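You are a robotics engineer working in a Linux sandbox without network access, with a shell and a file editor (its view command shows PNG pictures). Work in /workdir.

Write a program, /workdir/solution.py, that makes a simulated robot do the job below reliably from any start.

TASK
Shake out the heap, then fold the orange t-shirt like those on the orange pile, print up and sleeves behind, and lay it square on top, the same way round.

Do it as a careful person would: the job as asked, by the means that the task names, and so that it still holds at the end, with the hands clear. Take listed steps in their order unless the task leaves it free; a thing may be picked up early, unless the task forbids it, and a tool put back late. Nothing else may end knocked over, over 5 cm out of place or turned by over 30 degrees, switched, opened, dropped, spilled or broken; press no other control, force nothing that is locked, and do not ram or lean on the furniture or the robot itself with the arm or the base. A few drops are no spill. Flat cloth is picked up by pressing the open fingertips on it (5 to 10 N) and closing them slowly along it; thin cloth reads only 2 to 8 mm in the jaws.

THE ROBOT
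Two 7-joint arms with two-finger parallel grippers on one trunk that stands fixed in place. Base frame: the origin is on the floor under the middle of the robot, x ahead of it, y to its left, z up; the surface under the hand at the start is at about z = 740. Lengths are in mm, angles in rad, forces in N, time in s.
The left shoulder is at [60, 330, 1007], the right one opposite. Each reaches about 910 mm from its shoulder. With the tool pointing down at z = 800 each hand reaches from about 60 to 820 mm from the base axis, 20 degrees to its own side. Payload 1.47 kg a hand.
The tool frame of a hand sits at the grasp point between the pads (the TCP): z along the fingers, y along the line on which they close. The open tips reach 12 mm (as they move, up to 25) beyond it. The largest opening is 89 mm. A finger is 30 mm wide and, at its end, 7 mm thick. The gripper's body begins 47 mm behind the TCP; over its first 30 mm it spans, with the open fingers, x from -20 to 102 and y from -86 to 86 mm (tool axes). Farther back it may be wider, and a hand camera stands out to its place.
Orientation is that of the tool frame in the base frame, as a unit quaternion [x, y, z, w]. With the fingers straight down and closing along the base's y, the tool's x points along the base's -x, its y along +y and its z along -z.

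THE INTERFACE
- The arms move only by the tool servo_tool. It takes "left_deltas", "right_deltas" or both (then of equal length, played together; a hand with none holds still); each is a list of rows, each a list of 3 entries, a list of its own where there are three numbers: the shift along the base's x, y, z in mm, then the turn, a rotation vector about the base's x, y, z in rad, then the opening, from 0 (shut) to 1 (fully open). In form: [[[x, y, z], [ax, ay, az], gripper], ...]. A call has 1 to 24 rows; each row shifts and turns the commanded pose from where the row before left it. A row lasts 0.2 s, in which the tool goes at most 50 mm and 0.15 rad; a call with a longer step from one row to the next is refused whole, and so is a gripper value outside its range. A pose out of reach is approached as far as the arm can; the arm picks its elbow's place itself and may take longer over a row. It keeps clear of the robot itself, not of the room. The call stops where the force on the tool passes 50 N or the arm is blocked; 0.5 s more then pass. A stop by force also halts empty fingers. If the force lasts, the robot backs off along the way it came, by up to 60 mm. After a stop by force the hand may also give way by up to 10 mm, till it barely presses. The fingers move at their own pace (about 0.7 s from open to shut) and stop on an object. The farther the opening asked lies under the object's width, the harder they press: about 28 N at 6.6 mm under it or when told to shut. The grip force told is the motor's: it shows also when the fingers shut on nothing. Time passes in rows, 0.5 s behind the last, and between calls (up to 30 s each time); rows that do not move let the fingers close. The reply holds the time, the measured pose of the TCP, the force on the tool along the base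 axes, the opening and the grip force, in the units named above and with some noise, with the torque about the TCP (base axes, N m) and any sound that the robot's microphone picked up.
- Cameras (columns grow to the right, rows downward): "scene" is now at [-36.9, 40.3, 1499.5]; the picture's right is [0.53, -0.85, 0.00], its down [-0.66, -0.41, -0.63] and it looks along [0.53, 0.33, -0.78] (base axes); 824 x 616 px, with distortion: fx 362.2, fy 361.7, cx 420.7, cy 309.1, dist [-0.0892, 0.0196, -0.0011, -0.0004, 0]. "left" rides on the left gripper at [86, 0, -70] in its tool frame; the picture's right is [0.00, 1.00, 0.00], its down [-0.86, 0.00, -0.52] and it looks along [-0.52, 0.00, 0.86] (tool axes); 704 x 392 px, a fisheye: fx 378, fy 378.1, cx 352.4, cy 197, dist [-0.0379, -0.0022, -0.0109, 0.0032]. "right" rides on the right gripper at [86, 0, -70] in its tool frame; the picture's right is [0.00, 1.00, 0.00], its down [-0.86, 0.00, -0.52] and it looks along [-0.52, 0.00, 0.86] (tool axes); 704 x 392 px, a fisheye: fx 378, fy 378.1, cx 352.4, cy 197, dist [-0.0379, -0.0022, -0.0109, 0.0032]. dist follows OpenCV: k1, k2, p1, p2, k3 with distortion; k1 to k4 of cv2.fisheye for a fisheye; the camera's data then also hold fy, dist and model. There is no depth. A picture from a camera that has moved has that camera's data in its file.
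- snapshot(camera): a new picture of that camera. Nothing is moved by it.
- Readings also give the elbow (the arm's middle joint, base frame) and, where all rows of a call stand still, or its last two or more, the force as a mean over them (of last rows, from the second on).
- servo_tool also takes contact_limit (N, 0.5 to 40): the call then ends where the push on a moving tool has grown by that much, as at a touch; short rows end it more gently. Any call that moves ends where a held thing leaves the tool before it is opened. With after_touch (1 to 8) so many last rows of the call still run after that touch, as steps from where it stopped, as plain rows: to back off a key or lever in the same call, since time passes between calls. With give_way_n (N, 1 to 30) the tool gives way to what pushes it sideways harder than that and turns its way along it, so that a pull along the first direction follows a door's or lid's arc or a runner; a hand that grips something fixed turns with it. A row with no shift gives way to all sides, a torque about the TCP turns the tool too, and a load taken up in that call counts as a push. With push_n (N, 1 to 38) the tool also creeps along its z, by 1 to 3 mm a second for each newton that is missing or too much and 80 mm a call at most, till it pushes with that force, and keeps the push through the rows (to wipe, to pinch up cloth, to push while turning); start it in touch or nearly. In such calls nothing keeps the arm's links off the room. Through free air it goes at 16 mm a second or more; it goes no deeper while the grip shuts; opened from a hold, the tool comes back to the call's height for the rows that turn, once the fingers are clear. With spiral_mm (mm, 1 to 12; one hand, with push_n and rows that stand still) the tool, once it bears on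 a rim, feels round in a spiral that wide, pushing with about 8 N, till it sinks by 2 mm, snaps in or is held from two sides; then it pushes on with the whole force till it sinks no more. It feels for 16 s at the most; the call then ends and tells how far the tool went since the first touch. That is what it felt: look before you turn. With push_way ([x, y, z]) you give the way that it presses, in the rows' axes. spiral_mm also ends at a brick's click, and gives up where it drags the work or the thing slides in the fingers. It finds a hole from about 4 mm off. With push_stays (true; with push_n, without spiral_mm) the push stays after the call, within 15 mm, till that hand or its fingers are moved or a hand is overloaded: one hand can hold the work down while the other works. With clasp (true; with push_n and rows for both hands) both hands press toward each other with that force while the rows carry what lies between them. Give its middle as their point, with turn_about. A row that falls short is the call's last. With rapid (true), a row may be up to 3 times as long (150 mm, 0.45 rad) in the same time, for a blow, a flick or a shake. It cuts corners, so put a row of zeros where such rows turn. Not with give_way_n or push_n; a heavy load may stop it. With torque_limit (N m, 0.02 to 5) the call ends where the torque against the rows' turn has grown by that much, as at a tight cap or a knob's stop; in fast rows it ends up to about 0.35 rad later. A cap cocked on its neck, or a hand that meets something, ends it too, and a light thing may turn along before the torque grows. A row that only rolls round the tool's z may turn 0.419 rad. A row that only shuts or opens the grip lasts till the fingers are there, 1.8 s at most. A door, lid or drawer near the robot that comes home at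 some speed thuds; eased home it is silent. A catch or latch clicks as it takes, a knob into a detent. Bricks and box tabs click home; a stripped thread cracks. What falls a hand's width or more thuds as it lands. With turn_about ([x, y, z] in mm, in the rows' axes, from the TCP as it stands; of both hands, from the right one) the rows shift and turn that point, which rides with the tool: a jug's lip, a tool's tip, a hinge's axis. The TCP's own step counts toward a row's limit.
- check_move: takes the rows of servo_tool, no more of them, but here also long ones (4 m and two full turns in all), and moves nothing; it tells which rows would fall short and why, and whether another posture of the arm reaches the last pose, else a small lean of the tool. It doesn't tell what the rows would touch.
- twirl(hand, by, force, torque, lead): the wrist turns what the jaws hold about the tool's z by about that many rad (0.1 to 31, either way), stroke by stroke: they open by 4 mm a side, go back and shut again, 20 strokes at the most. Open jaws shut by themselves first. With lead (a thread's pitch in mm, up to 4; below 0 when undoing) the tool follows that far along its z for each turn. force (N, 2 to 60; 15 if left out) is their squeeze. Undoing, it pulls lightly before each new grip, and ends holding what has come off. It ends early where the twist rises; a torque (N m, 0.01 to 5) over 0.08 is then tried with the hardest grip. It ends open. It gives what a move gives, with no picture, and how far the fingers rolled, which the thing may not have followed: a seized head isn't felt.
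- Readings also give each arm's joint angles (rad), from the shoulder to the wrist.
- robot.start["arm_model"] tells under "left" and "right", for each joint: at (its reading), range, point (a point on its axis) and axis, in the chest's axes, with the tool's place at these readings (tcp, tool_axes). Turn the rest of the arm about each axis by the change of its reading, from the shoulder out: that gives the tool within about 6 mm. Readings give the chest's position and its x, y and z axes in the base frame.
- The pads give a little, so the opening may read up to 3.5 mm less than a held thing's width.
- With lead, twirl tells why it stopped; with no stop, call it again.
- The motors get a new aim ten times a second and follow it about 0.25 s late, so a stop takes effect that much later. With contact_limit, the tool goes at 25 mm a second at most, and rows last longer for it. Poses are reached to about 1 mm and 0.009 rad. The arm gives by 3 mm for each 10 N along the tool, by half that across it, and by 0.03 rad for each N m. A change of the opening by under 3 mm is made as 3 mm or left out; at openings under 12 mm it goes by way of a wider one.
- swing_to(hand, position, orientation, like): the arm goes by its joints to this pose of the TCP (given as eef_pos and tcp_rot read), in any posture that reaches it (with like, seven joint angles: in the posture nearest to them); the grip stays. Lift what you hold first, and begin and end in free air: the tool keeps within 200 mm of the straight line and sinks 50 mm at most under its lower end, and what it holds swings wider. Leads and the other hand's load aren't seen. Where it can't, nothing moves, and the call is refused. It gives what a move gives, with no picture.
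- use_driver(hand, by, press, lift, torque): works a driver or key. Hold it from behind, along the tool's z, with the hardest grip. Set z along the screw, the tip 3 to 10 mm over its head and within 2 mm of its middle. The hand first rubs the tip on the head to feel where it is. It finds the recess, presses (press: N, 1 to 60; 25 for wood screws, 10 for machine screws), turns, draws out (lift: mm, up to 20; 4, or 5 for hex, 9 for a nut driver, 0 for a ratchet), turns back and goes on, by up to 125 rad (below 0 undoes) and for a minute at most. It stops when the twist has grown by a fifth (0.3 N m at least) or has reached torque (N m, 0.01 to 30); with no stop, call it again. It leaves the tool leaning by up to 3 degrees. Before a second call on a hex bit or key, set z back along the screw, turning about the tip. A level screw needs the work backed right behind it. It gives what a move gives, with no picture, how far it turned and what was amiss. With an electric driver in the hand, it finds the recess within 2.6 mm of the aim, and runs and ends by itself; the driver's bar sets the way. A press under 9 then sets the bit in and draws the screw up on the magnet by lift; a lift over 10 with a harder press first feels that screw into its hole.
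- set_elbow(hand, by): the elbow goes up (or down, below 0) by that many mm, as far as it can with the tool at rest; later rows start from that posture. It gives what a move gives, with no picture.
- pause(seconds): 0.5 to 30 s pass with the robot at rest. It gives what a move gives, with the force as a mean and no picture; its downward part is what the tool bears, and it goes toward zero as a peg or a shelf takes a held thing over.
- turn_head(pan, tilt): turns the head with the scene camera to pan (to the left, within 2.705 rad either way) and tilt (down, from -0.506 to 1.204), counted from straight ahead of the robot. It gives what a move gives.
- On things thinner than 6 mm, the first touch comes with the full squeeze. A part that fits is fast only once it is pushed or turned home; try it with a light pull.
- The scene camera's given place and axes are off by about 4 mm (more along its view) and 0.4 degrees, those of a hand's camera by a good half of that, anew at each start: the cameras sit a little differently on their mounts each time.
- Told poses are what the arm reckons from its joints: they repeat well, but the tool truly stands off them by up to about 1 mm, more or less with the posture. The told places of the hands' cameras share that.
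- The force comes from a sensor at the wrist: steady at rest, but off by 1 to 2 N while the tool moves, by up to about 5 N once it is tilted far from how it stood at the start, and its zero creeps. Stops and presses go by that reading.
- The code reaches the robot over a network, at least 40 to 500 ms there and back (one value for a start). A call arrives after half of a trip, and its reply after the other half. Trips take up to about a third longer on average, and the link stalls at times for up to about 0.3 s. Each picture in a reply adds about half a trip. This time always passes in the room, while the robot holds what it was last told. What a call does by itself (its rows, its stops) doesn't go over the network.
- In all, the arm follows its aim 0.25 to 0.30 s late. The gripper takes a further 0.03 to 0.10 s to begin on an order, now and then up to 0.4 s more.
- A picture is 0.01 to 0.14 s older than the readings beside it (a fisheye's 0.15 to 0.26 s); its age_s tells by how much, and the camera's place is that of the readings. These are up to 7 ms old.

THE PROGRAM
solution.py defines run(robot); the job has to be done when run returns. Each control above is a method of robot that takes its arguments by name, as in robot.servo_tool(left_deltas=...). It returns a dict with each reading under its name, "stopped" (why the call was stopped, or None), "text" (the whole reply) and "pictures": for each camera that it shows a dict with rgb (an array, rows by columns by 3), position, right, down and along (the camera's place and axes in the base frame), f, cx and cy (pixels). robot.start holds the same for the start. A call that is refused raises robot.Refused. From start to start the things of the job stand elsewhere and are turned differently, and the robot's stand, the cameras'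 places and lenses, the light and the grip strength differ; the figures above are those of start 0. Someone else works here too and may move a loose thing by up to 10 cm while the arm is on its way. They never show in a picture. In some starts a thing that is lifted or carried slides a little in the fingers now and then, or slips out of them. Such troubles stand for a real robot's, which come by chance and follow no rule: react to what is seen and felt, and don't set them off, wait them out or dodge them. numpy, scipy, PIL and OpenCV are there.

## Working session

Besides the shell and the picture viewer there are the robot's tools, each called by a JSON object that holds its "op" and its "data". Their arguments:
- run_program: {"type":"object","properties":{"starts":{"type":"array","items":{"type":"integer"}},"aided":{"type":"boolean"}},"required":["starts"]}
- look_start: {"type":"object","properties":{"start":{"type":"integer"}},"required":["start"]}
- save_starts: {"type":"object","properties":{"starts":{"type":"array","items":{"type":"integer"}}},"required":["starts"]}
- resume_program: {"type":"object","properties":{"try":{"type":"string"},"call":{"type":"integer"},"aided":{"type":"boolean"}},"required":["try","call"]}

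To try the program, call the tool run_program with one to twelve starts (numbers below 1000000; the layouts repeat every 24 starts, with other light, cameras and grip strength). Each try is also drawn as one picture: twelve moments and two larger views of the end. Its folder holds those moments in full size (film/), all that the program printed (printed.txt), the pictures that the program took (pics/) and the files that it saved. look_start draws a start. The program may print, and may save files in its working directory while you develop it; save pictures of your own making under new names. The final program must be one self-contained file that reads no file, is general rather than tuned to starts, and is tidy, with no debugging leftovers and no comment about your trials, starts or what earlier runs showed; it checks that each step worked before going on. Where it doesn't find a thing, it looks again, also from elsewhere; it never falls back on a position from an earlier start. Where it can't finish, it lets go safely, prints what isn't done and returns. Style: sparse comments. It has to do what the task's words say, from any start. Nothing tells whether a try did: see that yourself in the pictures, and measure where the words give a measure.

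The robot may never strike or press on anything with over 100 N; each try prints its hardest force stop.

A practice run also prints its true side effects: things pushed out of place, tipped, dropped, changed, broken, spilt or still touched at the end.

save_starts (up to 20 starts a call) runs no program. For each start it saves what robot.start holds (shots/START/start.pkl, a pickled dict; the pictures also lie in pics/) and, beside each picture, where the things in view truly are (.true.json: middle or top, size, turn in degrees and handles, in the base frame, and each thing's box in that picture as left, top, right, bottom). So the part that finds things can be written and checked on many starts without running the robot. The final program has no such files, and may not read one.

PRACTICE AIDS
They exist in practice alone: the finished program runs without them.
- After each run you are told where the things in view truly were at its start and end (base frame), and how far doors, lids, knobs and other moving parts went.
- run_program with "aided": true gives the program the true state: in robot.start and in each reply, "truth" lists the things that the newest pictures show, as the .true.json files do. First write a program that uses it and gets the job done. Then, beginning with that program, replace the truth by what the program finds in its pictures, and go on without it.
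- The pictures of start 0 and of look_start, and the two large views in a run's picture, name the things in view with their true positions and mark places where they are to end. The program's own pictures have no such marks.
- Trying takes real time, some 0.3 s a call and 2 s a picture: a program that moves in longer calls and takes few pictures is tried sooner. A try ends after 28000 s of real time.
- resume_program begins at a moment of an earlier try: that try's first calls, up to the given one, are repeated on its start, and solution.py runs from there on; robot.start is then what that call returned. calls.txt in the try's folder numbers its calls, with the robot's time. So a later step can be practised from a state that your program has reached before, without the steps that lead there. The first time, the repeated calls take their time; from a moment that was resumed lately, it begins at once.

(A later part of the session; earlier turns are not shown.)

View /workdir/pics/a.png

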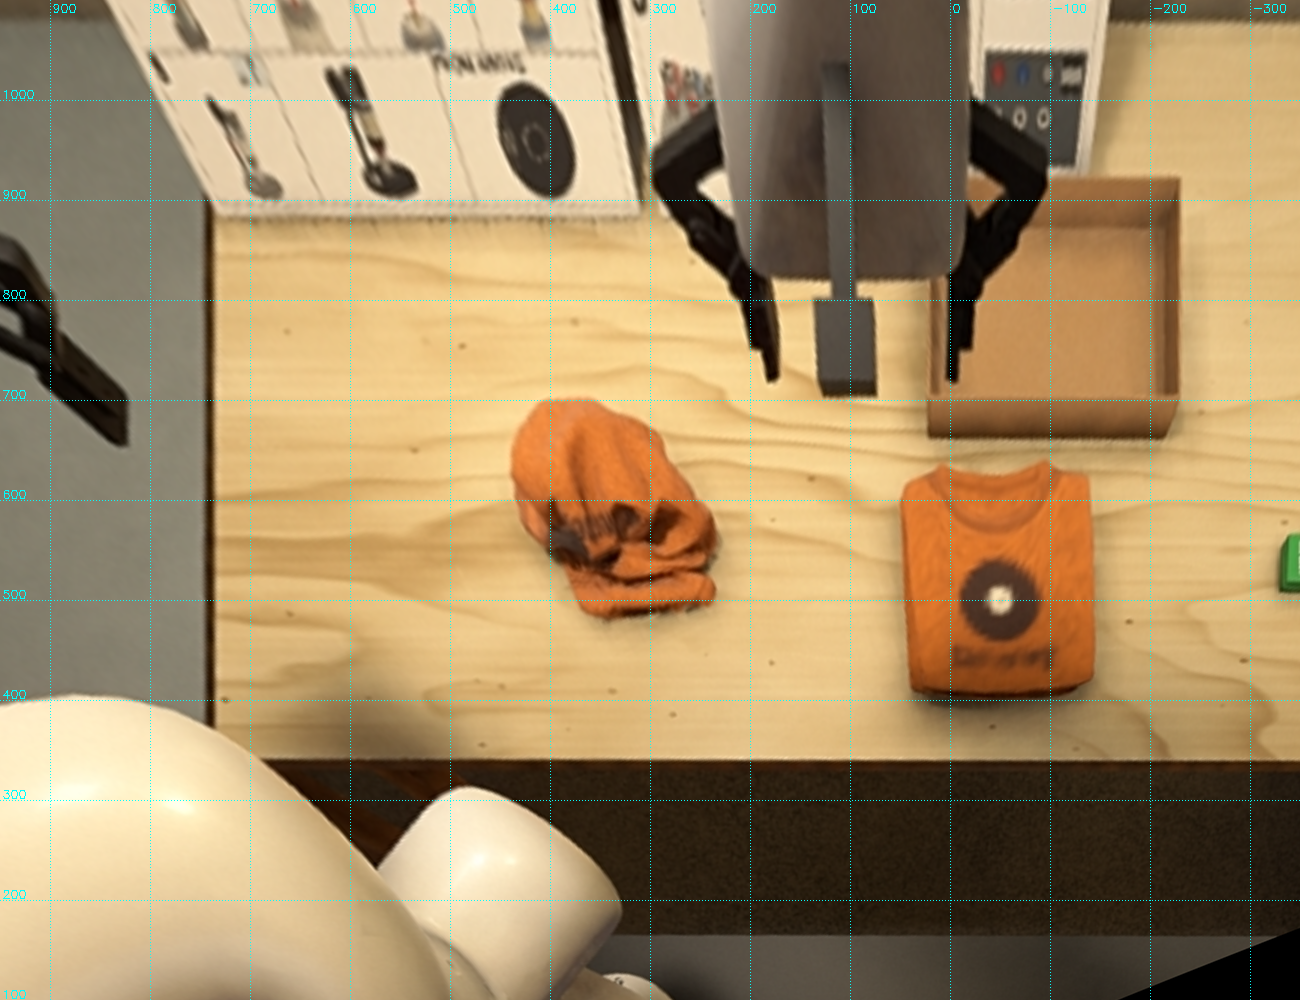

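View /workdir/pics/b.png

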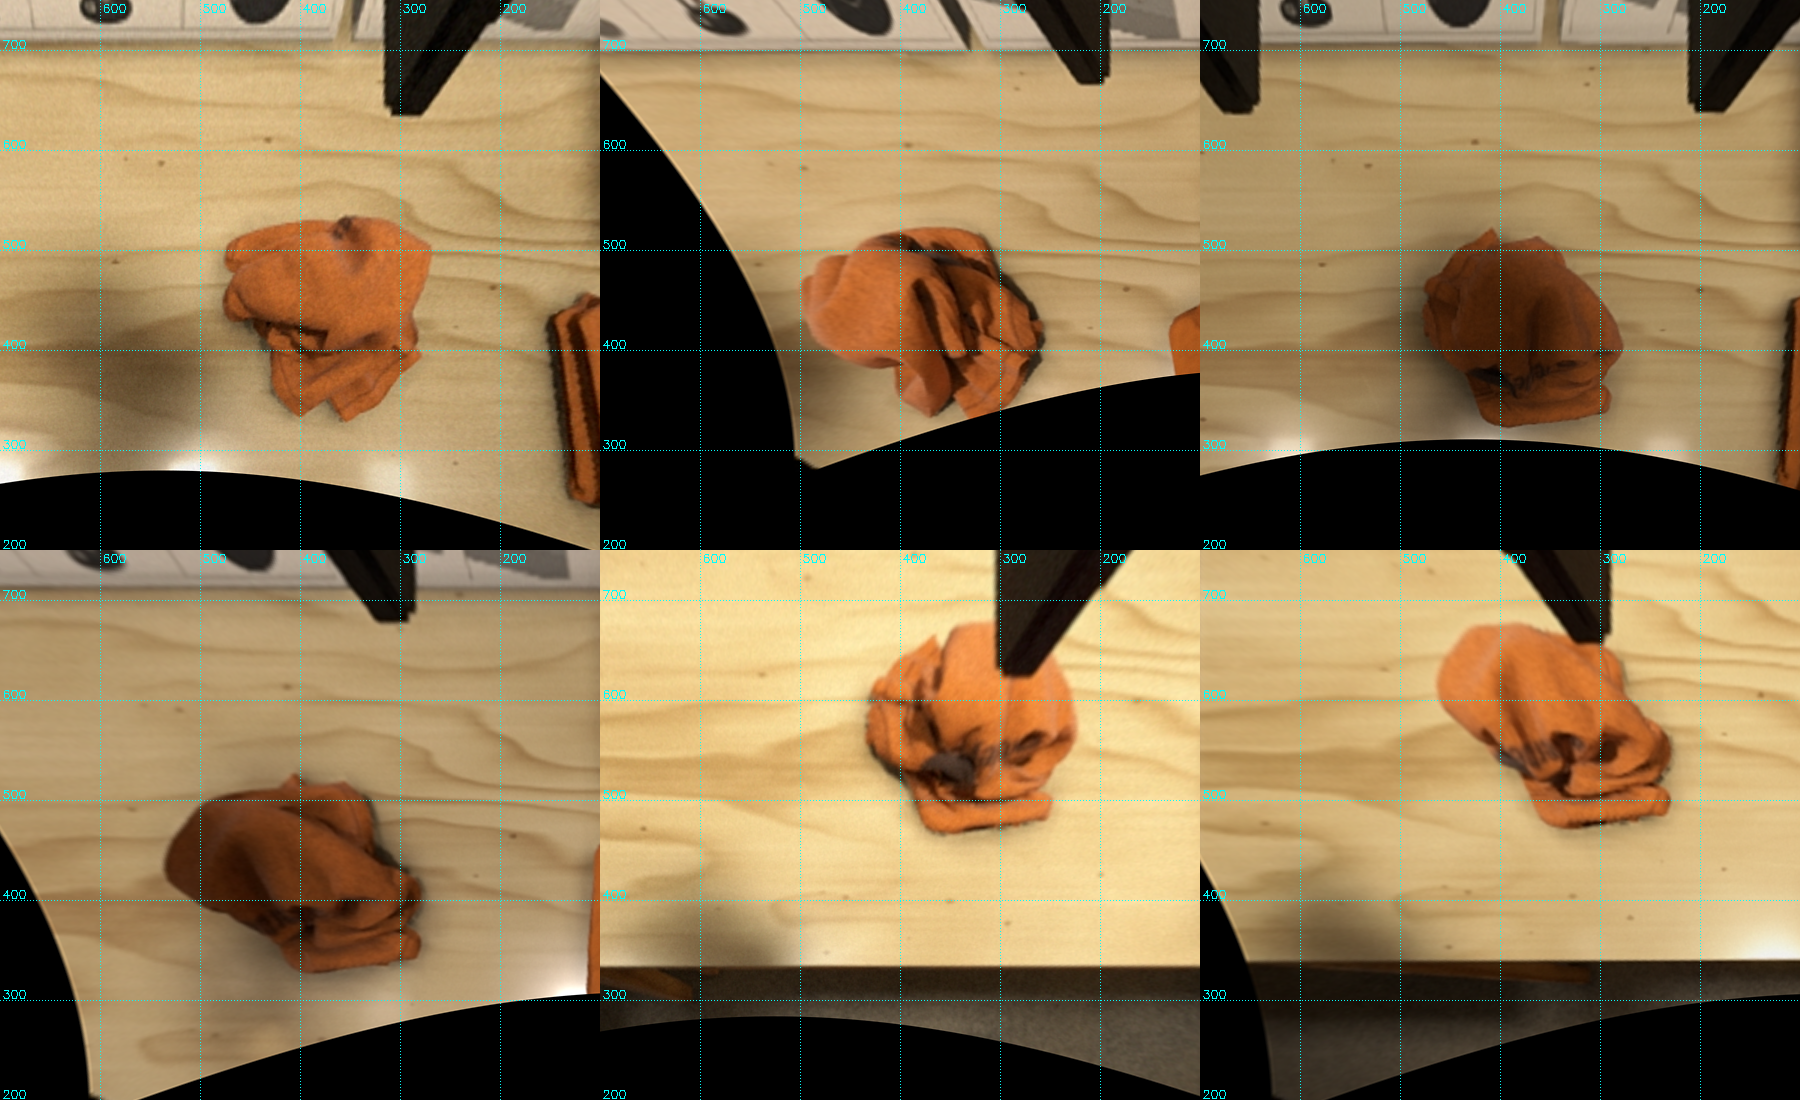

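```bash
cd /workdir; cat > dev/lib0.py <<'E'
import numpy as np, cv2, time, os, json, pickle
from scipy.spatial.transform import Rotation as Rot

def down(yaw=0.0, tilt=0.0, towards=0.0):
    R = Rot.from_euler('z', yaw) * Rot.from_quat([0, 1, 0, 0])
    return Rot.from_rotvec(tilt * np.array([np.sin(towards), -np.cos(towards), 0])) * R

class Bot:
    def __init__(s, robot):
        s.r = robot; s.last = robot.start; s.truth=None
        s.pos = {h: np.array(s.last[h + '_eef_pos'], float) for h in ('left', 'right')}
        s.rot = {h: Rot.from_quat(s.last[h + '_tcp_rot']) for h in ('left', 'right')}
        s.grip = {h: 1.0 if s.last[h + '_gripper_width'] > 85 else (0.0 if s.last[h + '_gripper_width'] < 15 or s.last[h+'_gripper_force']>10 else s.last[h + '_gripper_width']/89) for h in ('left', 'right')}
        s.note(s.last)
    def note(s, r):
        if 'left_eef_pos' in r: s.last = r
        for t in r.get('truth') or []:
            if t['name'] == 'orange t-shirt': s.truth = t
        return r
    def sync(s, h):
        s.pos[h] = np.array(s.last[h + '_eef_pos'], float); s.rot[h] = Rot.from_quat(s.last[h + '_tcp_rot'])
    def rows(s, paths, **kw):
        """paths: hand -> list of (pos, rot, grip)"""
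        n = len(next(iter(paths.values())))
        for a in range(0, n, 24):
            args = {}
            for h, path in paths.items():
                out = []
                for p, R, g in path[a:a + 24]:
                    out.append([(np.array(p) - s.pos[h]).tolist(), (R * s.rot[h].inv()).as_rotvec().tolist(), float(g)])
                    s.pos[h], s.rot[h], s.grip[h] = np.array(p, float), R, g
                args[h + '_deltas'] = out
            t0=time.time()
            r = s.note(s.r.servo_tool(**args, **kw))
            for h in paths:
                e = np.linalg.norm(s.pos[h] - r[h + '_eef_pos'])
                if r['stopped'] or e > 4 or 'push_n' in kw:
                    if not kw: print('  short', h, round(e, 1), r['stopped'])
                    s.sync(h)
            if r['stopped']: break
        return r
    def move(s, step=45., n=None, turn=0.14, **kw):
        goals = {h: kw.pop(h) for h in ('left', 'right') if h in kw}
        full = {}
        for h, g in goals.items():
            g = list(g) + [None] * (3 - len(g))
            full[h] = (s.pos[h] if g[0] is None else np.array(g[0], float), s.rot[h] if g[1] is None else g[1], s.grip[h] if g[2] is None else g[2])
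        if n is None:
            n = max(1, int(np.ceil(max(max(np.linalg.norm(p - s.pos[h]) / step, (R * s.rot[h].inv()).magnitude() / turn) for h, (p, R, g) in full.items()))))
        paths = {}
        for h, (p, R, g) in full.items():
            rv = (R * s.rot[h].inv()).as_rotvec()
            paths[h] = [(s.pos[h] + (p - s.pos[h]) * k / n, Rot.from_rotvec(rv * k / n) * s.rot[h], s.grip[h] + (g - s.grip[h]) * k / n) for k in range(1, n + 1)]
        return s.rows(paths, **kw)
    def snap(s, cam):
        return s.note(s.r.snapshot(camera=cam))['pictures'][cam]
    def show(s, tag=''):
        r = s.last
        print(tag, 't', r['time'], *[f"| {h[0]} {np.round(r[h+'_eef_pos'],1)} F {r[h+'_wrist_force']} w {r[h+'_gripper_width']} g {r[h+'_gripper_force']}" for h in ('left', 'right')], r['stopped'])
    def tr(s):
        t=s.truth
        if t: print('   truth', {k:v for k,v in t.items() if k not in ('name','box')})
E
cat > dev/mk.sh <<'E'
#!/bin/bash
cat /workdir/dev/lib0.py - > /workdir/solution.py
E
chmod +x dev/mk.sh; dev/mk.sh <<'E'
def run(robot):
    print(os.getcwd(), os.listdir('.'), os.path.exists('/workdir/dev/lib0.py'))
    b=Bot(robot); b.tr()
    c=np.array(b.truth['centre'])
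    t0=time.time()
    r=b.move(left=([c[0],c[1],900],down()),right=([350,-100,1100],down()))
    print(r['text'], list(r['pictures']), time.time()-t0); t0=time.time()
    r=b.move(left=([c[0],c[1],790],down()),step=20); b.show()
    r=b.move(left=(None,None,0),n=5); b.show(); print(time.time()-t0); t0=time.time()
    r=b.move(left=([c[0],c[1],1250],),step=40); b.show(); print(time.time()-t0); t0=time.time()
    robot.turn_head(pan=0.55,tilt=0.6)
    b.snap('scene'); b.tr(); print(time.time()-t0); t0=time.time()
    b.note(robot.pause(seconds=3)); b.show();print(time.time()-t0); t0=time.time()
    b.snap('scene'); b.tr()
    b.snap('left')
E
```

```text
(no output)
```

{"op": "run_program", "data": {"starts": [0], "aided": true}}

```text
start 0: the program ran to its end; ended at 19 s after 9 calls; force stops 0; side effects: band tee is still touched; picture: runs/004_start0/film.png
truly, at the start (base frame, mm): orange t-shirt middle [441.0, 376.0, 772.0], its own corners (two of the hem, then the upper outer ends) [[438.0, 438.0, 742.0], [438.0, 389.0, 741.0], [345.0, 344.0, 741.0], [512.0, 424.0, 741.0]], the middle of its top edge [420.0, 288.0, 744.0], 20% lying open; folded orange t-shirt middle [353.0, 34.0, 771.0], turned -83.0 degrees; folded orange t-shirt middle [365.0, 43.0, 750.0], turned -85.0 degrees; card tray middle [615.0, -45.0, 762.0], turned -90.0 degrees; preamp leaflet middle [824.0, 130.0, 873.0], turned -90.0 degrees; earplug case middle [380.0, -295.0, 749.0], turned -2.0 degrees
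truly, at the end (base frame, mm): orange t-shirt middle [439.0, 382.0, 1179.0], its own corners (two of the hem, then the upper outer ends) [[422.0, 416.0, 1134.0], [435.0, 385.0, 1187.0], [352.0, 356.0, 1154.0], [496.0, 421.0, 1024.0]], the middle of its top edge [454.0, 338.0, 1087.0], 12% lying open; folded orange t-shirt middle [353.0, 34.0, 771.0], turned -83.0 degrees; folded orange t-shirt middle [365.0, 43.0, 750.0], turned -85.0 degrees; earplug case middle [380.0, -295.0, 749.0], turned -2.0 degrees; card tray middle [615.0, -45.0, 762.0], turned -90.0 degrees; valve carton middle [340.0, -385.0, 752.0], turned -94.0 degrees
 True
   truth {'centre': [441.0, 376.0, 772.0], 'corners': [[334.0, 396.0, 745.0], [397.0, 281.0, 760.0], [533.0, 365.0, 747.0], [516.0, 471.0, 744.0]], 'top_z': 846.0, 'own_corners': [[438.0, 438.0, 742.0], [438.0, 389.0, 741.0], [345.0, 344.0, 741.0], [512.0, 424.0, 741.0]], 'lies_open': 0.2, 'neck': [420.0, 288.0, 744.0]}
time: 2.0
left_eef_pos: [440.9, 375.2, 900.2]
left_tcp_rot: [-0.001, 1.0, 0.001, -0.002]
left_wrist_force: [0.0, -0.3, 0.2]
left_wrist_torque: [0.04, -0.01, 0.0]
left_gripper_width: 88.9
left_gripper_force: 0.0
left_joint angles: [-0.775, -0.243, 0.641, 2.45, 0.183, 0.901, 2.88]
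left_elbow: [60.8, 286.9, 1301.9]
right_eef_pos: [349.8, -99.9, 1099.5]
right_tcp_rot: [0.0, 1.0, 0.001, 0.0]
right_wrist_force: [0.2, -0.2, 0.0]
right_wrist_torque: [0.01, 0.04, -0.01]
right_gripper_width: 88.9
right_gripper_force: 0.1
right_joint angles: [0.511, -0.365, 0.126, 2.021, 0.045, 1.482, -2.515]
right_elbow: [8.2, -352.2, 1299.0]
left joints allow a turn about the tool's z of: [6.109, -0.175]
right joints allow a turn about the tool's z of: [6.283, -0.524]
chest position: [-0.1, -0.1, 1006.8]
chest axes: [[1.0, -0.0001, 0.0], [0.0001, 1.0, 0.0], [0.0, 0.0, 1.0]]
head pan, tilt: [0.553, 0.894] [] 2.244032859802246
 t 4.1 | l [441.5 375.9 790.5] F [0.0, -0.3, 1.4] w 88.9 g 0.0 | r [ 350.   -99.9 1099.7] F [0.1, 0.0, 0.2] w 88.9 g 0.0 None
 t 8.2 | l [441.8 375.5 791. ] F [-0.1, -0.3, 4.0] w 14.8 g 25.4 | r [ 350.  -100.  1099.7] F [0.0, 0.0, 0.0] w 88.9 g 0.1 None
70.3325788974762
 t 11.4 | l [ 440.5  376.2 1249.2] F [-0.2, 0.1, -0.6] w 14.4 g 25.0 | r [ 350.   -99.9 1099.6] F [0.1, 0.0, 0.1] w 88.9 g 0.1 None
48.94567584991455
   truth {'centre': [439.0, 382.0, 1179.0], 'corners': [[342.0, 409.0, 1184.0], [349.0, 335.0, 1159.0], [516.0, 353.0, 1061.0], [493.0, 441.0, 1030.0]], 'top_z': 1271.0, 'own_corners': [[422.0, 416.0, 1134.0], [435.0, 385.0, 1187.0], [352.0, 356.0, 1154.0], [496.0, 421.0, 1024.0]], 'lies_open': 0.12, 'neck': [454.0, 338.0, 1087.0]}
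21.719915628433228
 t 17.4 | l [ 440.8  376.  1249.6] F [-0.1, 0.2, -0.5] w 14.4 g 25.0 | r [ 350.   -99.9 1099.7] F [0.1, -0.1, 0.1] w 88.9 g 0.0 None
45.27208662033081
   truth {'centre': [439.0, 382.0, 1179.0], 'corners': [[342.0, 409.0, 1184.0], [349.0, 335.0, 1159.0], [516.0, 353.0, 1061.0], [493.0, 441.0, 1030.0]], 'top_z': 1271.0, 'own_corners': [[422.0, 416.0, 1134.0], [435.0, 385.0, 1187.0], [352.0, 356.0, 1154.0], [496.0, 421.0, 1024.0]], 'lies_open': 0.12, 'neck': [454.0, 338.0, 1087.0]}
```

View /workdir/runs/004_start0/film.png

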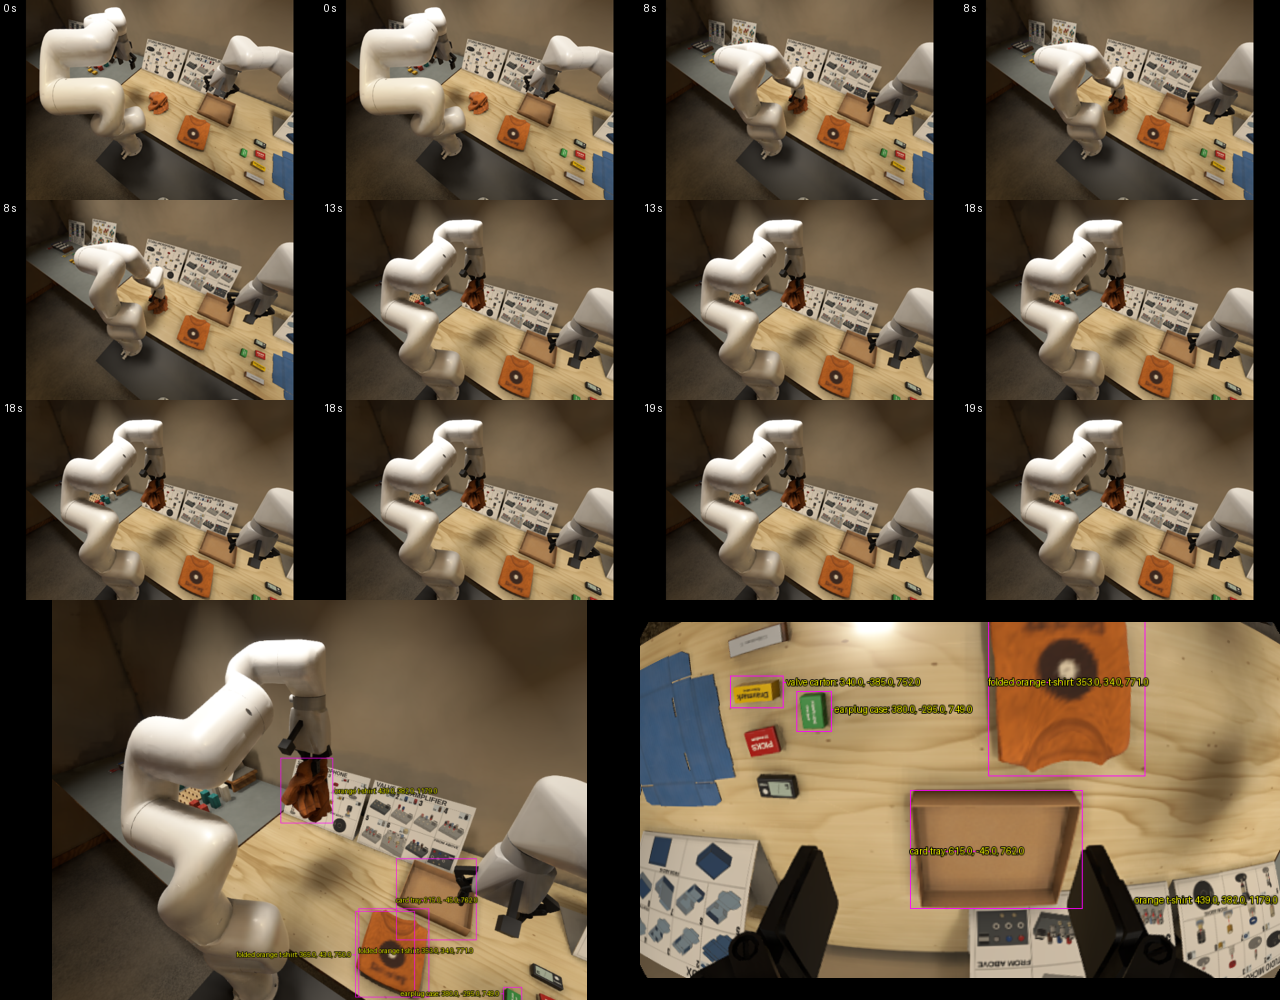

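```bash
cd /workdir; ls -R runs/004_start0; cat runs/004_start0/calls.txt | cut -c1-300; head -3 runs/004_start0/printed.txt
```

```text
runs/004_start0:
calls.txt
film
film.png
pics
printed.txt
solution.py

runs/004_start0/film:
00_0s.png
01_0s.png
02_8s.png
03_8s.png
04_8s.png
05_13s.png
06_13s.png
07_18s.png
08_18s.png
09_18s.png
10_19s.png
11_19s.png

runs/004_start0/pics:
000_left.json
000_left.png
000_right.json
000_right.png
000_scene.json
000_scene.png
007_scene.json
007_scene.png
009_scene.json
009_scene.png
010_left.json
010_left.png
1 2.0 s servo_tool
2 4.1 s servo_tool
3 8.2 s servo_tool
4 11.4 s servo_tool
5 13.0 s turn_head
6 13.3 s snapshot
7 17.4 s pause
8 17.7 s snapshot
9 18.2 s snapshot
/workdir/runs/004_start0 ['.link', 'solution.py', 'printed.txt', 'pics'] True
   truth {'centre': [441.0, 376.0, 772.0], 'corners': [[334.0, 396.0, 745.0], [397.0, 281.0, 760.0], [533.0, 365.0, 747.0], [516.0, 471.0, 744.0]], 'top_z': 846.0, 'own_corners': [[438.0, 438.0, 742.0], [438.0, 389.0, 741.0], [345.0, 344.0, 741.0], [512.0, 424.0, 741.0]], 'lies_open': 0.2, 'neck': [420.0, 288.0, 744.0]}
time: 2.0
```

```bash
cd /workdir; dev/mk.sh <<'E'
def run(robot):
    st=int(os.getcwd().split('start')[-1])
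    T=lambda tag: print(tag, time.strftime('%H:%M:%S'), b.last['time'])
    b=Bot(robot); T('begin')
    t=b.truth
    c=np.array(t['centre']); nk=np.array(t['neck']); oc=np.array(t['own_corners'])
    k=st%6
    tgt=[nk, oc[2], oc[3], c, c, nk][k].copy()
    z=[753,753,753,825,810,753][k]
    d=(tgt-c)[:2]; yaw=0
    if k in (0,1,2):
        yaw=np.arctan2(d[1],d[0]); yaw=(yaw+np.pi/2)%np.pi-np.pi/2
    if k==5:
        yaw=np.arctan2(d[1],d[0])+np.pi/2; yaw=(yaw+np.pi/2)%np.pi-np.pi/2
    g=0.5
    b.move(left=([tgt[0],tgt[1],900],down(yaw),g),right=([350,-100,1100],down()))
    b.snap('left'); T('above')
    b.move(left=([tgt[0],tgt[1],z+12],),step=40); b.show()
    if z<760:
        b.move(left=(None,None,0),n=5,push_n=7)
    else:
        b.move(left=([tgt[0],tgt[1],z],None,0),n=3)
    b.show(); T('shut')
    b.move(left=([c[0],c[1],1280],),step=49); b.show(); T('lifted')
    robot.turn_head(pan=0.55,tilt=0.6)
    b.snap('scene'); b.tr(); T('end')
E
(sleep 100; top -bn1 | head -30 > /tmp/top.txt) >/dev/null 2>&1 &
```

```text
(no output)
```

{"op": "run_program", "data": {"starts": [0,1,2,3,4,5], "aided": true}}

```text
start 0: the program ran to its end; ended at 12 s after 7 calls; force stops 0; side effects: none; picture: runs/005_start0/film.png
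truly, at the start (base frame, mm): orange t-shirt middle [441.0, 376.0, 772.0], its own corners (two of the hem, then the upper outer ends) [[438.0, 438.0, 742.0], [438.0, 389.0, 741.0], [345.0, 344.0, 741.0], [512.0, 424.0, 741.0]], the middle of its top edge [420.0, 288.0, 744.0], 20% lying open; folded orange t-shirt middle [353.0, 34.0, 771.0], turned -83.0 degrees; folded orange t-shirt middle [365.0, 43.0, 750.0], turned -85.0 degrees; card tray middle [615.0, -45.0, 762.0], turned -90.0 degrees; preamp leaflet middle [824.0, 130.0, 873.0], turned -90.0 degrees; earplug case middle [380.0, -295.0, 749.0], turned -2.0 degrees
truly, at the end (base frame, mm): orange t-shirt middle [441.0, 376.0, 772.0], its own corners (two of the hem, then the upper outer ends) [[438.0, 438.0, 742.0], [438.0, 389.0, 741.0], [345.0, 344.0, 741.0], [512.0, 424.0, 741.0]], the middle of its top edge [420.0, 288.0, 744.0], 20% lying open; folded orange t-shirt middle [353.0, 34.0, 771.0], turned -83.0 degrees; folded orange t-shirt middle [365.0, 43.0, 750.0], turned -85.0 degrees; earplug case middle [380.0, -295.0, 749.0], turned -2.0 degrees; card tray middle [615.0, -45.0, 762.0], turned -90.0 degrees
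begin 07:25:25 0.0
  short left 61.3 None
  short right 18.1 None
above 07:25:30 2.6
  short left 177.0 None
 t 4.8 | l [408.  334.9 935.2] F [0.0, -0.1, 0.2] w 44.9 g 0.0 | r [ 361.5  -87.1 1095. ] F [0.2, -0.1, 0.1] w 88.9 g 0.1 None
 t 7.7 | l [406.9 336.  929.4] F [-0.1, -0.1, 0.0] w 0.0 g 20.2 | r [ 361.5  -87.1 1095. ] F [0.2, -0.1, 0.1] w 88.9 g 0.1 None
shut 07:25:36 7.7
  short left 50.2 None
 t 10.1 | l [ 436.6  369.5 1230.4] F [0.0, -0.1, -0.1] w 0.0 g 20.1 | r [ 361.5  -87.  1094.9] F [0.1, -0.2, 0.1] w 88.9 g 0.1 None
lifted 07:25:40 10.1
   truth {'centre': [441.0, 376.0, 772.0], 'corners': [[334.0, 396.0, 745.0], [397.0, 281.0, 760.0], [533.0, 365.0, 747.0], [516.0, 471.0, 744.0]], 'top_z': 846.0, 'own_corners': [[438.0, 438.0, 742.0], [438.0, 389.0, 741.0], [345.0, 344.0, 741.0], [512.0, 424.0, 741.0]], 'lies_open': 0.2, 'neck': [420.0, 288.0, 744.0]}
end 07:25:44 10.1

start 1: the program ran to its end; ended at 12 s after 7 calls; force stops 0; side effects: band tee is still touched; picture: runs/005_start1/film.png
truly, at the start (base frame, mm): orange t-shirt middle [419.0, 384.0, 772.0], its own corners (two of the hem, then the upper outer ends) [[422.0, 322.0, 742.0], [421.0, 371.0, 741.0], [515.0, 416.0, 741.0], [348.0, 337.0, 741.0]], the middle of its top edge [440.0, 473.0, 744.0], 20% lying open; folded orange t-shirt middle [356.0, 15.0, 771.0], turned -94.0 degrees; folded orange t-shirt middle [366.0, 14.0, 750.0], turned -97.0 degrees; card tray middle [615.0, -45.0, 762.0], turned -90.0 degrees
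truly, at the end (base frame, mm): orange t-shirt middle [398.0, 379.0, 1014.0], its own corners (two of the hem, then the upper outer ends) [[332.0, 390.0, 807.0], [374.0, 337.0, 950.0], [419.0, 382.0, 1257.0], [451.0, 352.0, 821.0]], the middle of its top edge [350.0, 322.0, 1048.0], 11% lying open; folded orange t-shirt middle [356.0, 15.0, 771.0], turned -94.0 degrees; folded orange t-shirt middle [366.0, 14.0, 750.0], turned -97.0 degrees; earplug case middle [380.0, -295.0, 749.0], turned -2.0 degrees; card tray middle [615.0, -45.0, 762.0], turned -90.0 degrees; valve carton middle [340.0, -385.0, 752.0], turned -94.0 degrees
begin 07:25:25 0.0
above 07:25:29 2.1
 t 4.3 | l [515.6 416.3 766.4] F [-0.8, 0.9, 5.4] w 45.2 g 1.5 | r [ 350.2 -100.1 1099.6] F [-0.1, -0.2, 0.0] w 88.9 g 0.0 None
 t 6.9 | l [515.7 417.4 767.5] F [-0.5, 1.7, 6.9] w 4.2 g 18.4 | r [ 350.1 -100.1 1099.7] F [0.1, 0.2, -0.2] w 88.9 g 0.0 None
shut 07:26:03 6.9
 t 10.0 | l [ 418.7  382.9 1277.3] F [0.0, 0.3, -0.9] w 4.2 g 17.7 | r [ 350.3  -99.8 1099.6] F [0.0, 0.0, 0.1] w 88.9 g 0.1 None
lifted 07:26:38 10.0
   truth {'centre': [396.0, 378.0, 1014.0], 'corners': [[313.0, 394.0, 825.0], [332.0, 309.0, 1099.0], [464.0, 350.0, 812.0], [409.0, 471.0, 875.0]], 'top_z': 1269.0, 'own_corners': [[330.0, 389.0, 808.0], [372.0, 335.0, 951.0], [419.0, 382.0, 1257.0], [446.0, 348.0, 821.0]], 'lies_open': 0.11, 'neck': [347.0, 323.0, 1049.0]}
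end 07:26:51 10.0

start 2: the program ran to its end; ended at 10 s after 7 calls; force stops 0; side effects: band tee is still touched; picture: runs/005_start2/film.png
truly, at the start (base frame, mm): orange t-shirt middle [469.0, 434.0, 772.0], its own corners (two of the hem, then the upper outer ends) [[472.0, 372.0, 742.0], [472.0, 421.0, 741.0], [565.0, 466.0, 741.0], [398.0, 386.0, 741.0]], the middle of its top edge [490.0, 522.0, 744.0], 20% lying open; folded orange t-shirt middle [387.0, 42.0, 771.0], turned -88.0 degrees; folded orange t-shirt middle [398.0, 47.0, 750.0], turned -90.0 degrees; card tray middle [660.0, 10.0, 762.0], turned -88.0 degrees; earplug case middle [430.0, -245.0, 749.0], turned -2.0 degrees
truly, at the end (base frame, mm): orange t-shirt middle [495.0, 450.0, 1102.0], its own corners (two of the hem, then the upper outer ends) [[438.0, 418.0, 1007.0], [533.0, 418.0, 899.0], [501.0, 457.0, 924.0], [459.0, 434.0, 1237.0]], the middle of its top edge [454.0, 472.0, 1105.0], 11% lying open; folded orange t-shirt middle [387.0, 42.0, 771.0], turned -88.0 degrees; folded orange t-shirt middle [398.0, 47.0, 750.0], turned -90.0 degrees; earplug case middle [430.0, -245.0, 749.0], turned -2.0 degrees; harmonica middle [315.0, -325.0, 749.0], turned -87.0 degrees; valve carton middle [390.0, -335.0, 752.0], turned -94.0 degrees; pick tin middle [468.0, -340.0, 749.0], turned -85.0 degrees
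begin 07:25:24 0.0
above 07:25:28 1.6
 t 3.2 | l [398.8 385.5 768.4] F [-0.5, -1.6, 9.3] w 44.8 g 2.1 | r [ 349.8 -100.3 1100. ] F [0.5, 0.0, 0.1] w 88.9 g 0.1 None
 t 5.8 | l [399.3 386.3 771.3] F [0.8, -1.3, 8.0] w 7.2 g 16.7 | r [ 349.8 -100.4 1099.9] F [0.2, 0.2, 0.1] w 88.9 g 0.1 None
shut 07:26:16 5.8
 t 8.8 | l [ 466.4  433.2 1277.1] F [-0.1, 0.2, -0.8] w 6.8 g 14.8 | r [ 349.8 -100.2 1099.9] F [0.1, 0.0, 0.0] w 88.9 g 0.0 None
lifted 07:26:54 8.8
   truth {'centre': [495.0, 450.0, 1102.0], 'corners': [[439.0, 395.0, 1011.0], [522.0, 397.0, 924.0], [586.0, 498.0, 994.0], [460.0, 517.0, 1062.0]], 'top_z': 1272.0, 'own_corners': [[438.0, 418.0, 1007.0], [532.0, 418.0, 899.0], [501.0, 457.0, 924.0], [459.0, 434.0, 1237.0]], 'lies_open': 0.11, 'neck': [454.0, 472.0, 1105.0]}
end 07:27:04 8.8

start 3: the program ran to its end; ended at 12 s after 7 calls; force stops 0; side effects: band tee is still touched; picture: runs/005_start3/film.png
truly, at the start (base frame, mm): orange t-shirt middle [569.0, 334.0, 772.0], its own corners (two of the hem, then the upper outer ends) [[572.0, 272.0, 742.0], [571.0, 321.0, 741.0], [665.0, 366.0, 741.0], [498.0, 287.0, 741.0]], the middle of its top edge [590.0, 423.0, 744.0], 20% lying open; folded orange t-shirt middle [512.0, -80.0, 771.0], turned -88.0 degrees; folded orange t-shirt middle [522.0, -76.0, 750.0], turned -91.0 degrees
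truly, at the end (base frame, mm): orange t-shirt middle [562.0, 332.0, 1087.0], its own corners (two of the hem, then the upper outer ends) [[631.0, 321.0, 1030.0], [598.0, 368.0, 1022.0], [504.0, 371.0, 976.0], [577.0, 269.0, 956.0]], the middle of its top edge [509.0, 315.0, 993.0], 15% lying open; folded orange t-shirt middle [512.0, -80.0, 771.0], turned -88.0 degrees; folded orange t-shirt middle [522.0, -76.0, 750.0], turned -91.0 degrees
begin 07:25:27 0.0
above 07:25:33 4.0
 t 5.4 | l [569.4 334.4 837. ] F [0.1, 0.0, 0.2] w 44.5 g 0.1 | r [ 349.5  -99.9 1100.3] F [0.2, 0.2, -0.1] w 88.7 g 0.1 None
 t 6.7 | l [569.  334.3 824.5] F [-0.1, 0.1, 0.3] w 3.1 g 2.5 | r [ 349.6  -99.9 1100.3] F [0.0, -0.2, 0.2] w 88.7 g 0.0 None
shut 07:25:54 6.7
  short left 37.2 None
 t 9.8 | l [ 568.9  333.8 1242.8] F [0.1, 0.2, -0.6] w 2.4 g 27.7 | r [ 349.6  -99.9 1100.3] F [0.0, 0.0, 0.1] w 88.7 g 0.0 None
lifted 07:26:27 9.8
   truth {'centre': [562.0, 332.0, 1087.0], 'corners': [[469.0, 369.0, 1066.0], [499.0, 252.0, 990.0], [646.0, 299.0, 1087.0], [635.0, 408.0, 1081.0]], 'top_z': 1227.0, 'own_corners': [[632.0, 322.0, 1031.0], [598.0, 370.0, 1022.0], [504.0, 370.0, 976.0], [578.0, 269.0, 956.0]], 'lies_open': 0.15, 'neck': [510.0, 315.0, 993.0]}
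end 07:26:42 9.8

start 4: the program ran to its end; ended at 12 s after 7 calls; force stops 0; side effects: band tee is still touched; picture: runs/005_start4/film.png
truly, at the start (base frame, mm): orange t-shirt middle [419.0, 434.0, 772.0], its own corners (two of the hem, then the upper outer ends) [[422.0, 372.0, 742.0], [422.0, 421.0, 741.0], [515.0, 466.0, 741.0], [348.0, 386.0, 741.0]], the middle of its top edge [440.0, 522.0, 744.0], 20% lying open; folded orange t-shirt middle [326.0, 1.0, 771.0], turned -89.0 degrees; folded orange t-shirt middle [336.0, 4.0, 750.0], turned -92.0 degrees; card tray middle [600.0, 26.0, 762.0], turned -90.0 degrees; earplug case middle [380.0, -245.0, 749.0], turned -2.0 degrees; preamp leaflet middle [824.0, 180.0, 873.0], turned -90.0 degrees
truly, at the end (base frame, mm): orange t-shirt middle [407.0, 434.0, 1136.0], its own corners (two of the hem, then the upper outer ends) [[474.0, 402.0, 1075.0], [446.0, 455.0, 1070.0], [380.0, 481.0, 1025.0], [393.0, 366.0, 1004.0]], the middle of its top edge [346.0, 438.0, 1052.0], 15% lying open; folded orange t-shirt middle [326.0, 1.0, 771.0], turned -89.0 degrees; folded orange t-shirt middle [336.0, 4.0, 750.0], turned -92.0 degrees; earplug case middle [380.0, -245.0, 749.0], turned -2.0 degrees; valve carton middle [340.0, -335.0, 752.0], turned -94.0 degrees; harmonica middle [265.0, -325.0, 749.0], turned -87.0 degrees; pick tin middle [418.0, -340.0, 749.0], turned -85.0 degrees; guitar tuner middle [497.0, -335.0, 748.0], turned -93.0 degrees; card tray middle [600.0, 26.0, 762.0], turned -90.0 degrees
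begin 07:25:25 0.0
above 07:25:29 2.1
 t 4.1 | l [419.4 433.1 822. ] F [-0.2, 0.0, 0.4] w 44.4 g 0.1 | r [ 349.6 -100.  1099.1] F [-0.1, 0.2, -0.2] w 88.9 g 0.0 None
 t 6.2 | l [418.8 433.6 810. ] F [-0.1, -0.2, 0.6] w 3.5 g 28.1 | r [ 349.7  -99.9 1099.2] F [-0.1, 0.1, -0.3] w 88.9 g 0.0 None
shut 07:26:01 6.2
 t 9.3 | l [ 419.3  434.4 1278.9] F [0.1, 0.1, -0.9] w 3.5 g 28.3 | r [ 349.8  -99.9 1098.9] F [0.0, -0.2, -0.2] w 88.9 g 0.1 None
lifted 07:26:38 9.3
   truth {'centre': [407.0, 434.0, 1136.0], 'corners': [[321.0, 373.0, 1044.0], [487.0, 396.0, 1096.0], [489.0, 493.0, 1122.0], [336.0, 501.0, 1108.0]], 'top_z': 1272.0, 'own_corners': [[475.0, 406.0, 1075.0], [445.0, 459.0, 1071.0], [378.0, 482.0, 1025.0], [399.0, 367.0, 1004.0]], 'lies_open': 0.15, 'neck': [345.0, 436.0, 1052.0]}
end 07:26:53 9.3

start 5: the program ran to its end; ended at 12 s after 7 calls; force stops 0; side effects: band tee is still touched; picture: runs/005_start5/film.png
truly, at the start (base frame, mm): orange t-shirt middle [569.0, 334.0, 772.0], its own corners (two of the hem, then the upper outer ends) [[572.0, 272.0, 742.0], [571.0, 321.0, 741.0], [665.0, 366.0, 741.0], [498.0, 287.0, 741.0]], the middle of its top edge [590.0, 423.0, 744.0], 20% lying open; folded orange t-shirt middle [504.0, -46.0, 771.0], turned -87.0 degrees; folded orange t-shirt middle [515.0, -41.0, 750.0], turned -90.0 degrees
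truly, at the end (base frame, mm): orange t-shirt middle [556.0, 339.0, 1060.0], its own corners (two of the hem, then the upper outer ends) [[520.0, 300.0, 822.0], [536.0, 345.0, 957.0], [645.0, 300.0, 1162.0], [579.0, 366.0, 959.0]], the middle of its top edge [565.0, 354.0, 1212.0], 10% lying open; folded orange t-shirt middle [504.0, -46.0, 771.0], turned -87.0 degrees; folded orange t-shirt middle [515.0, -41.0, 750.0], turned -90.0 degrees
begin 07:25:26 0.0
above 07:25:30 2.0
  short left 5.1 None
 t 3.8 | l [592.1 422.2 769.6] F [-1.5, 0.0, 7.9] w 45.6 g 1.2 | r [ 349.8  -99.9 1099.3] F [0.2, 0.2, -0.1] w 88.8 g 0.1 None
 t 6.5 | l [592.7 422.4 770.6] F [0.2, -0.1, 7.4] w 5.2 g 16.2 | r [ 349.8 -100.  1099.3] F [0.0, 0.0, -0.1] w 88.8 g 0.1 None
shut 07:26:16 6.5
  short left 34.7 None
 t 9.8 | l [ 566.3  339.5 1245.8] F [-0.5, 0.4, -0.2] w 4.8 g 15.4 | r [ 349.9  -99.9 1099.4] F [-0.1, 0.2, 0.0] w 88.8 g 0.1 None
lifted 07:26:52 9.8
   truth {'centre': [556.0, 339.0, 1060.0], 'corners': [[495.0, 324.0, 986.0], [640.0, 281.0, 1165.0], [638.0, 339.0, 918.0], [522.0, 421.0, 966.0]], 'top_z': 1239.0, 'own_corners': [[519.0, 301.0, 822.0], [536.0, 345.0, 957.0], [645.0, 300.0, 1163.0], [579.0, 365.0, 959.0]], 'lies_open': 0.1, 'neck': [565.0, 354.0, 1212.0]}
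end 07:27:03 9.8
```

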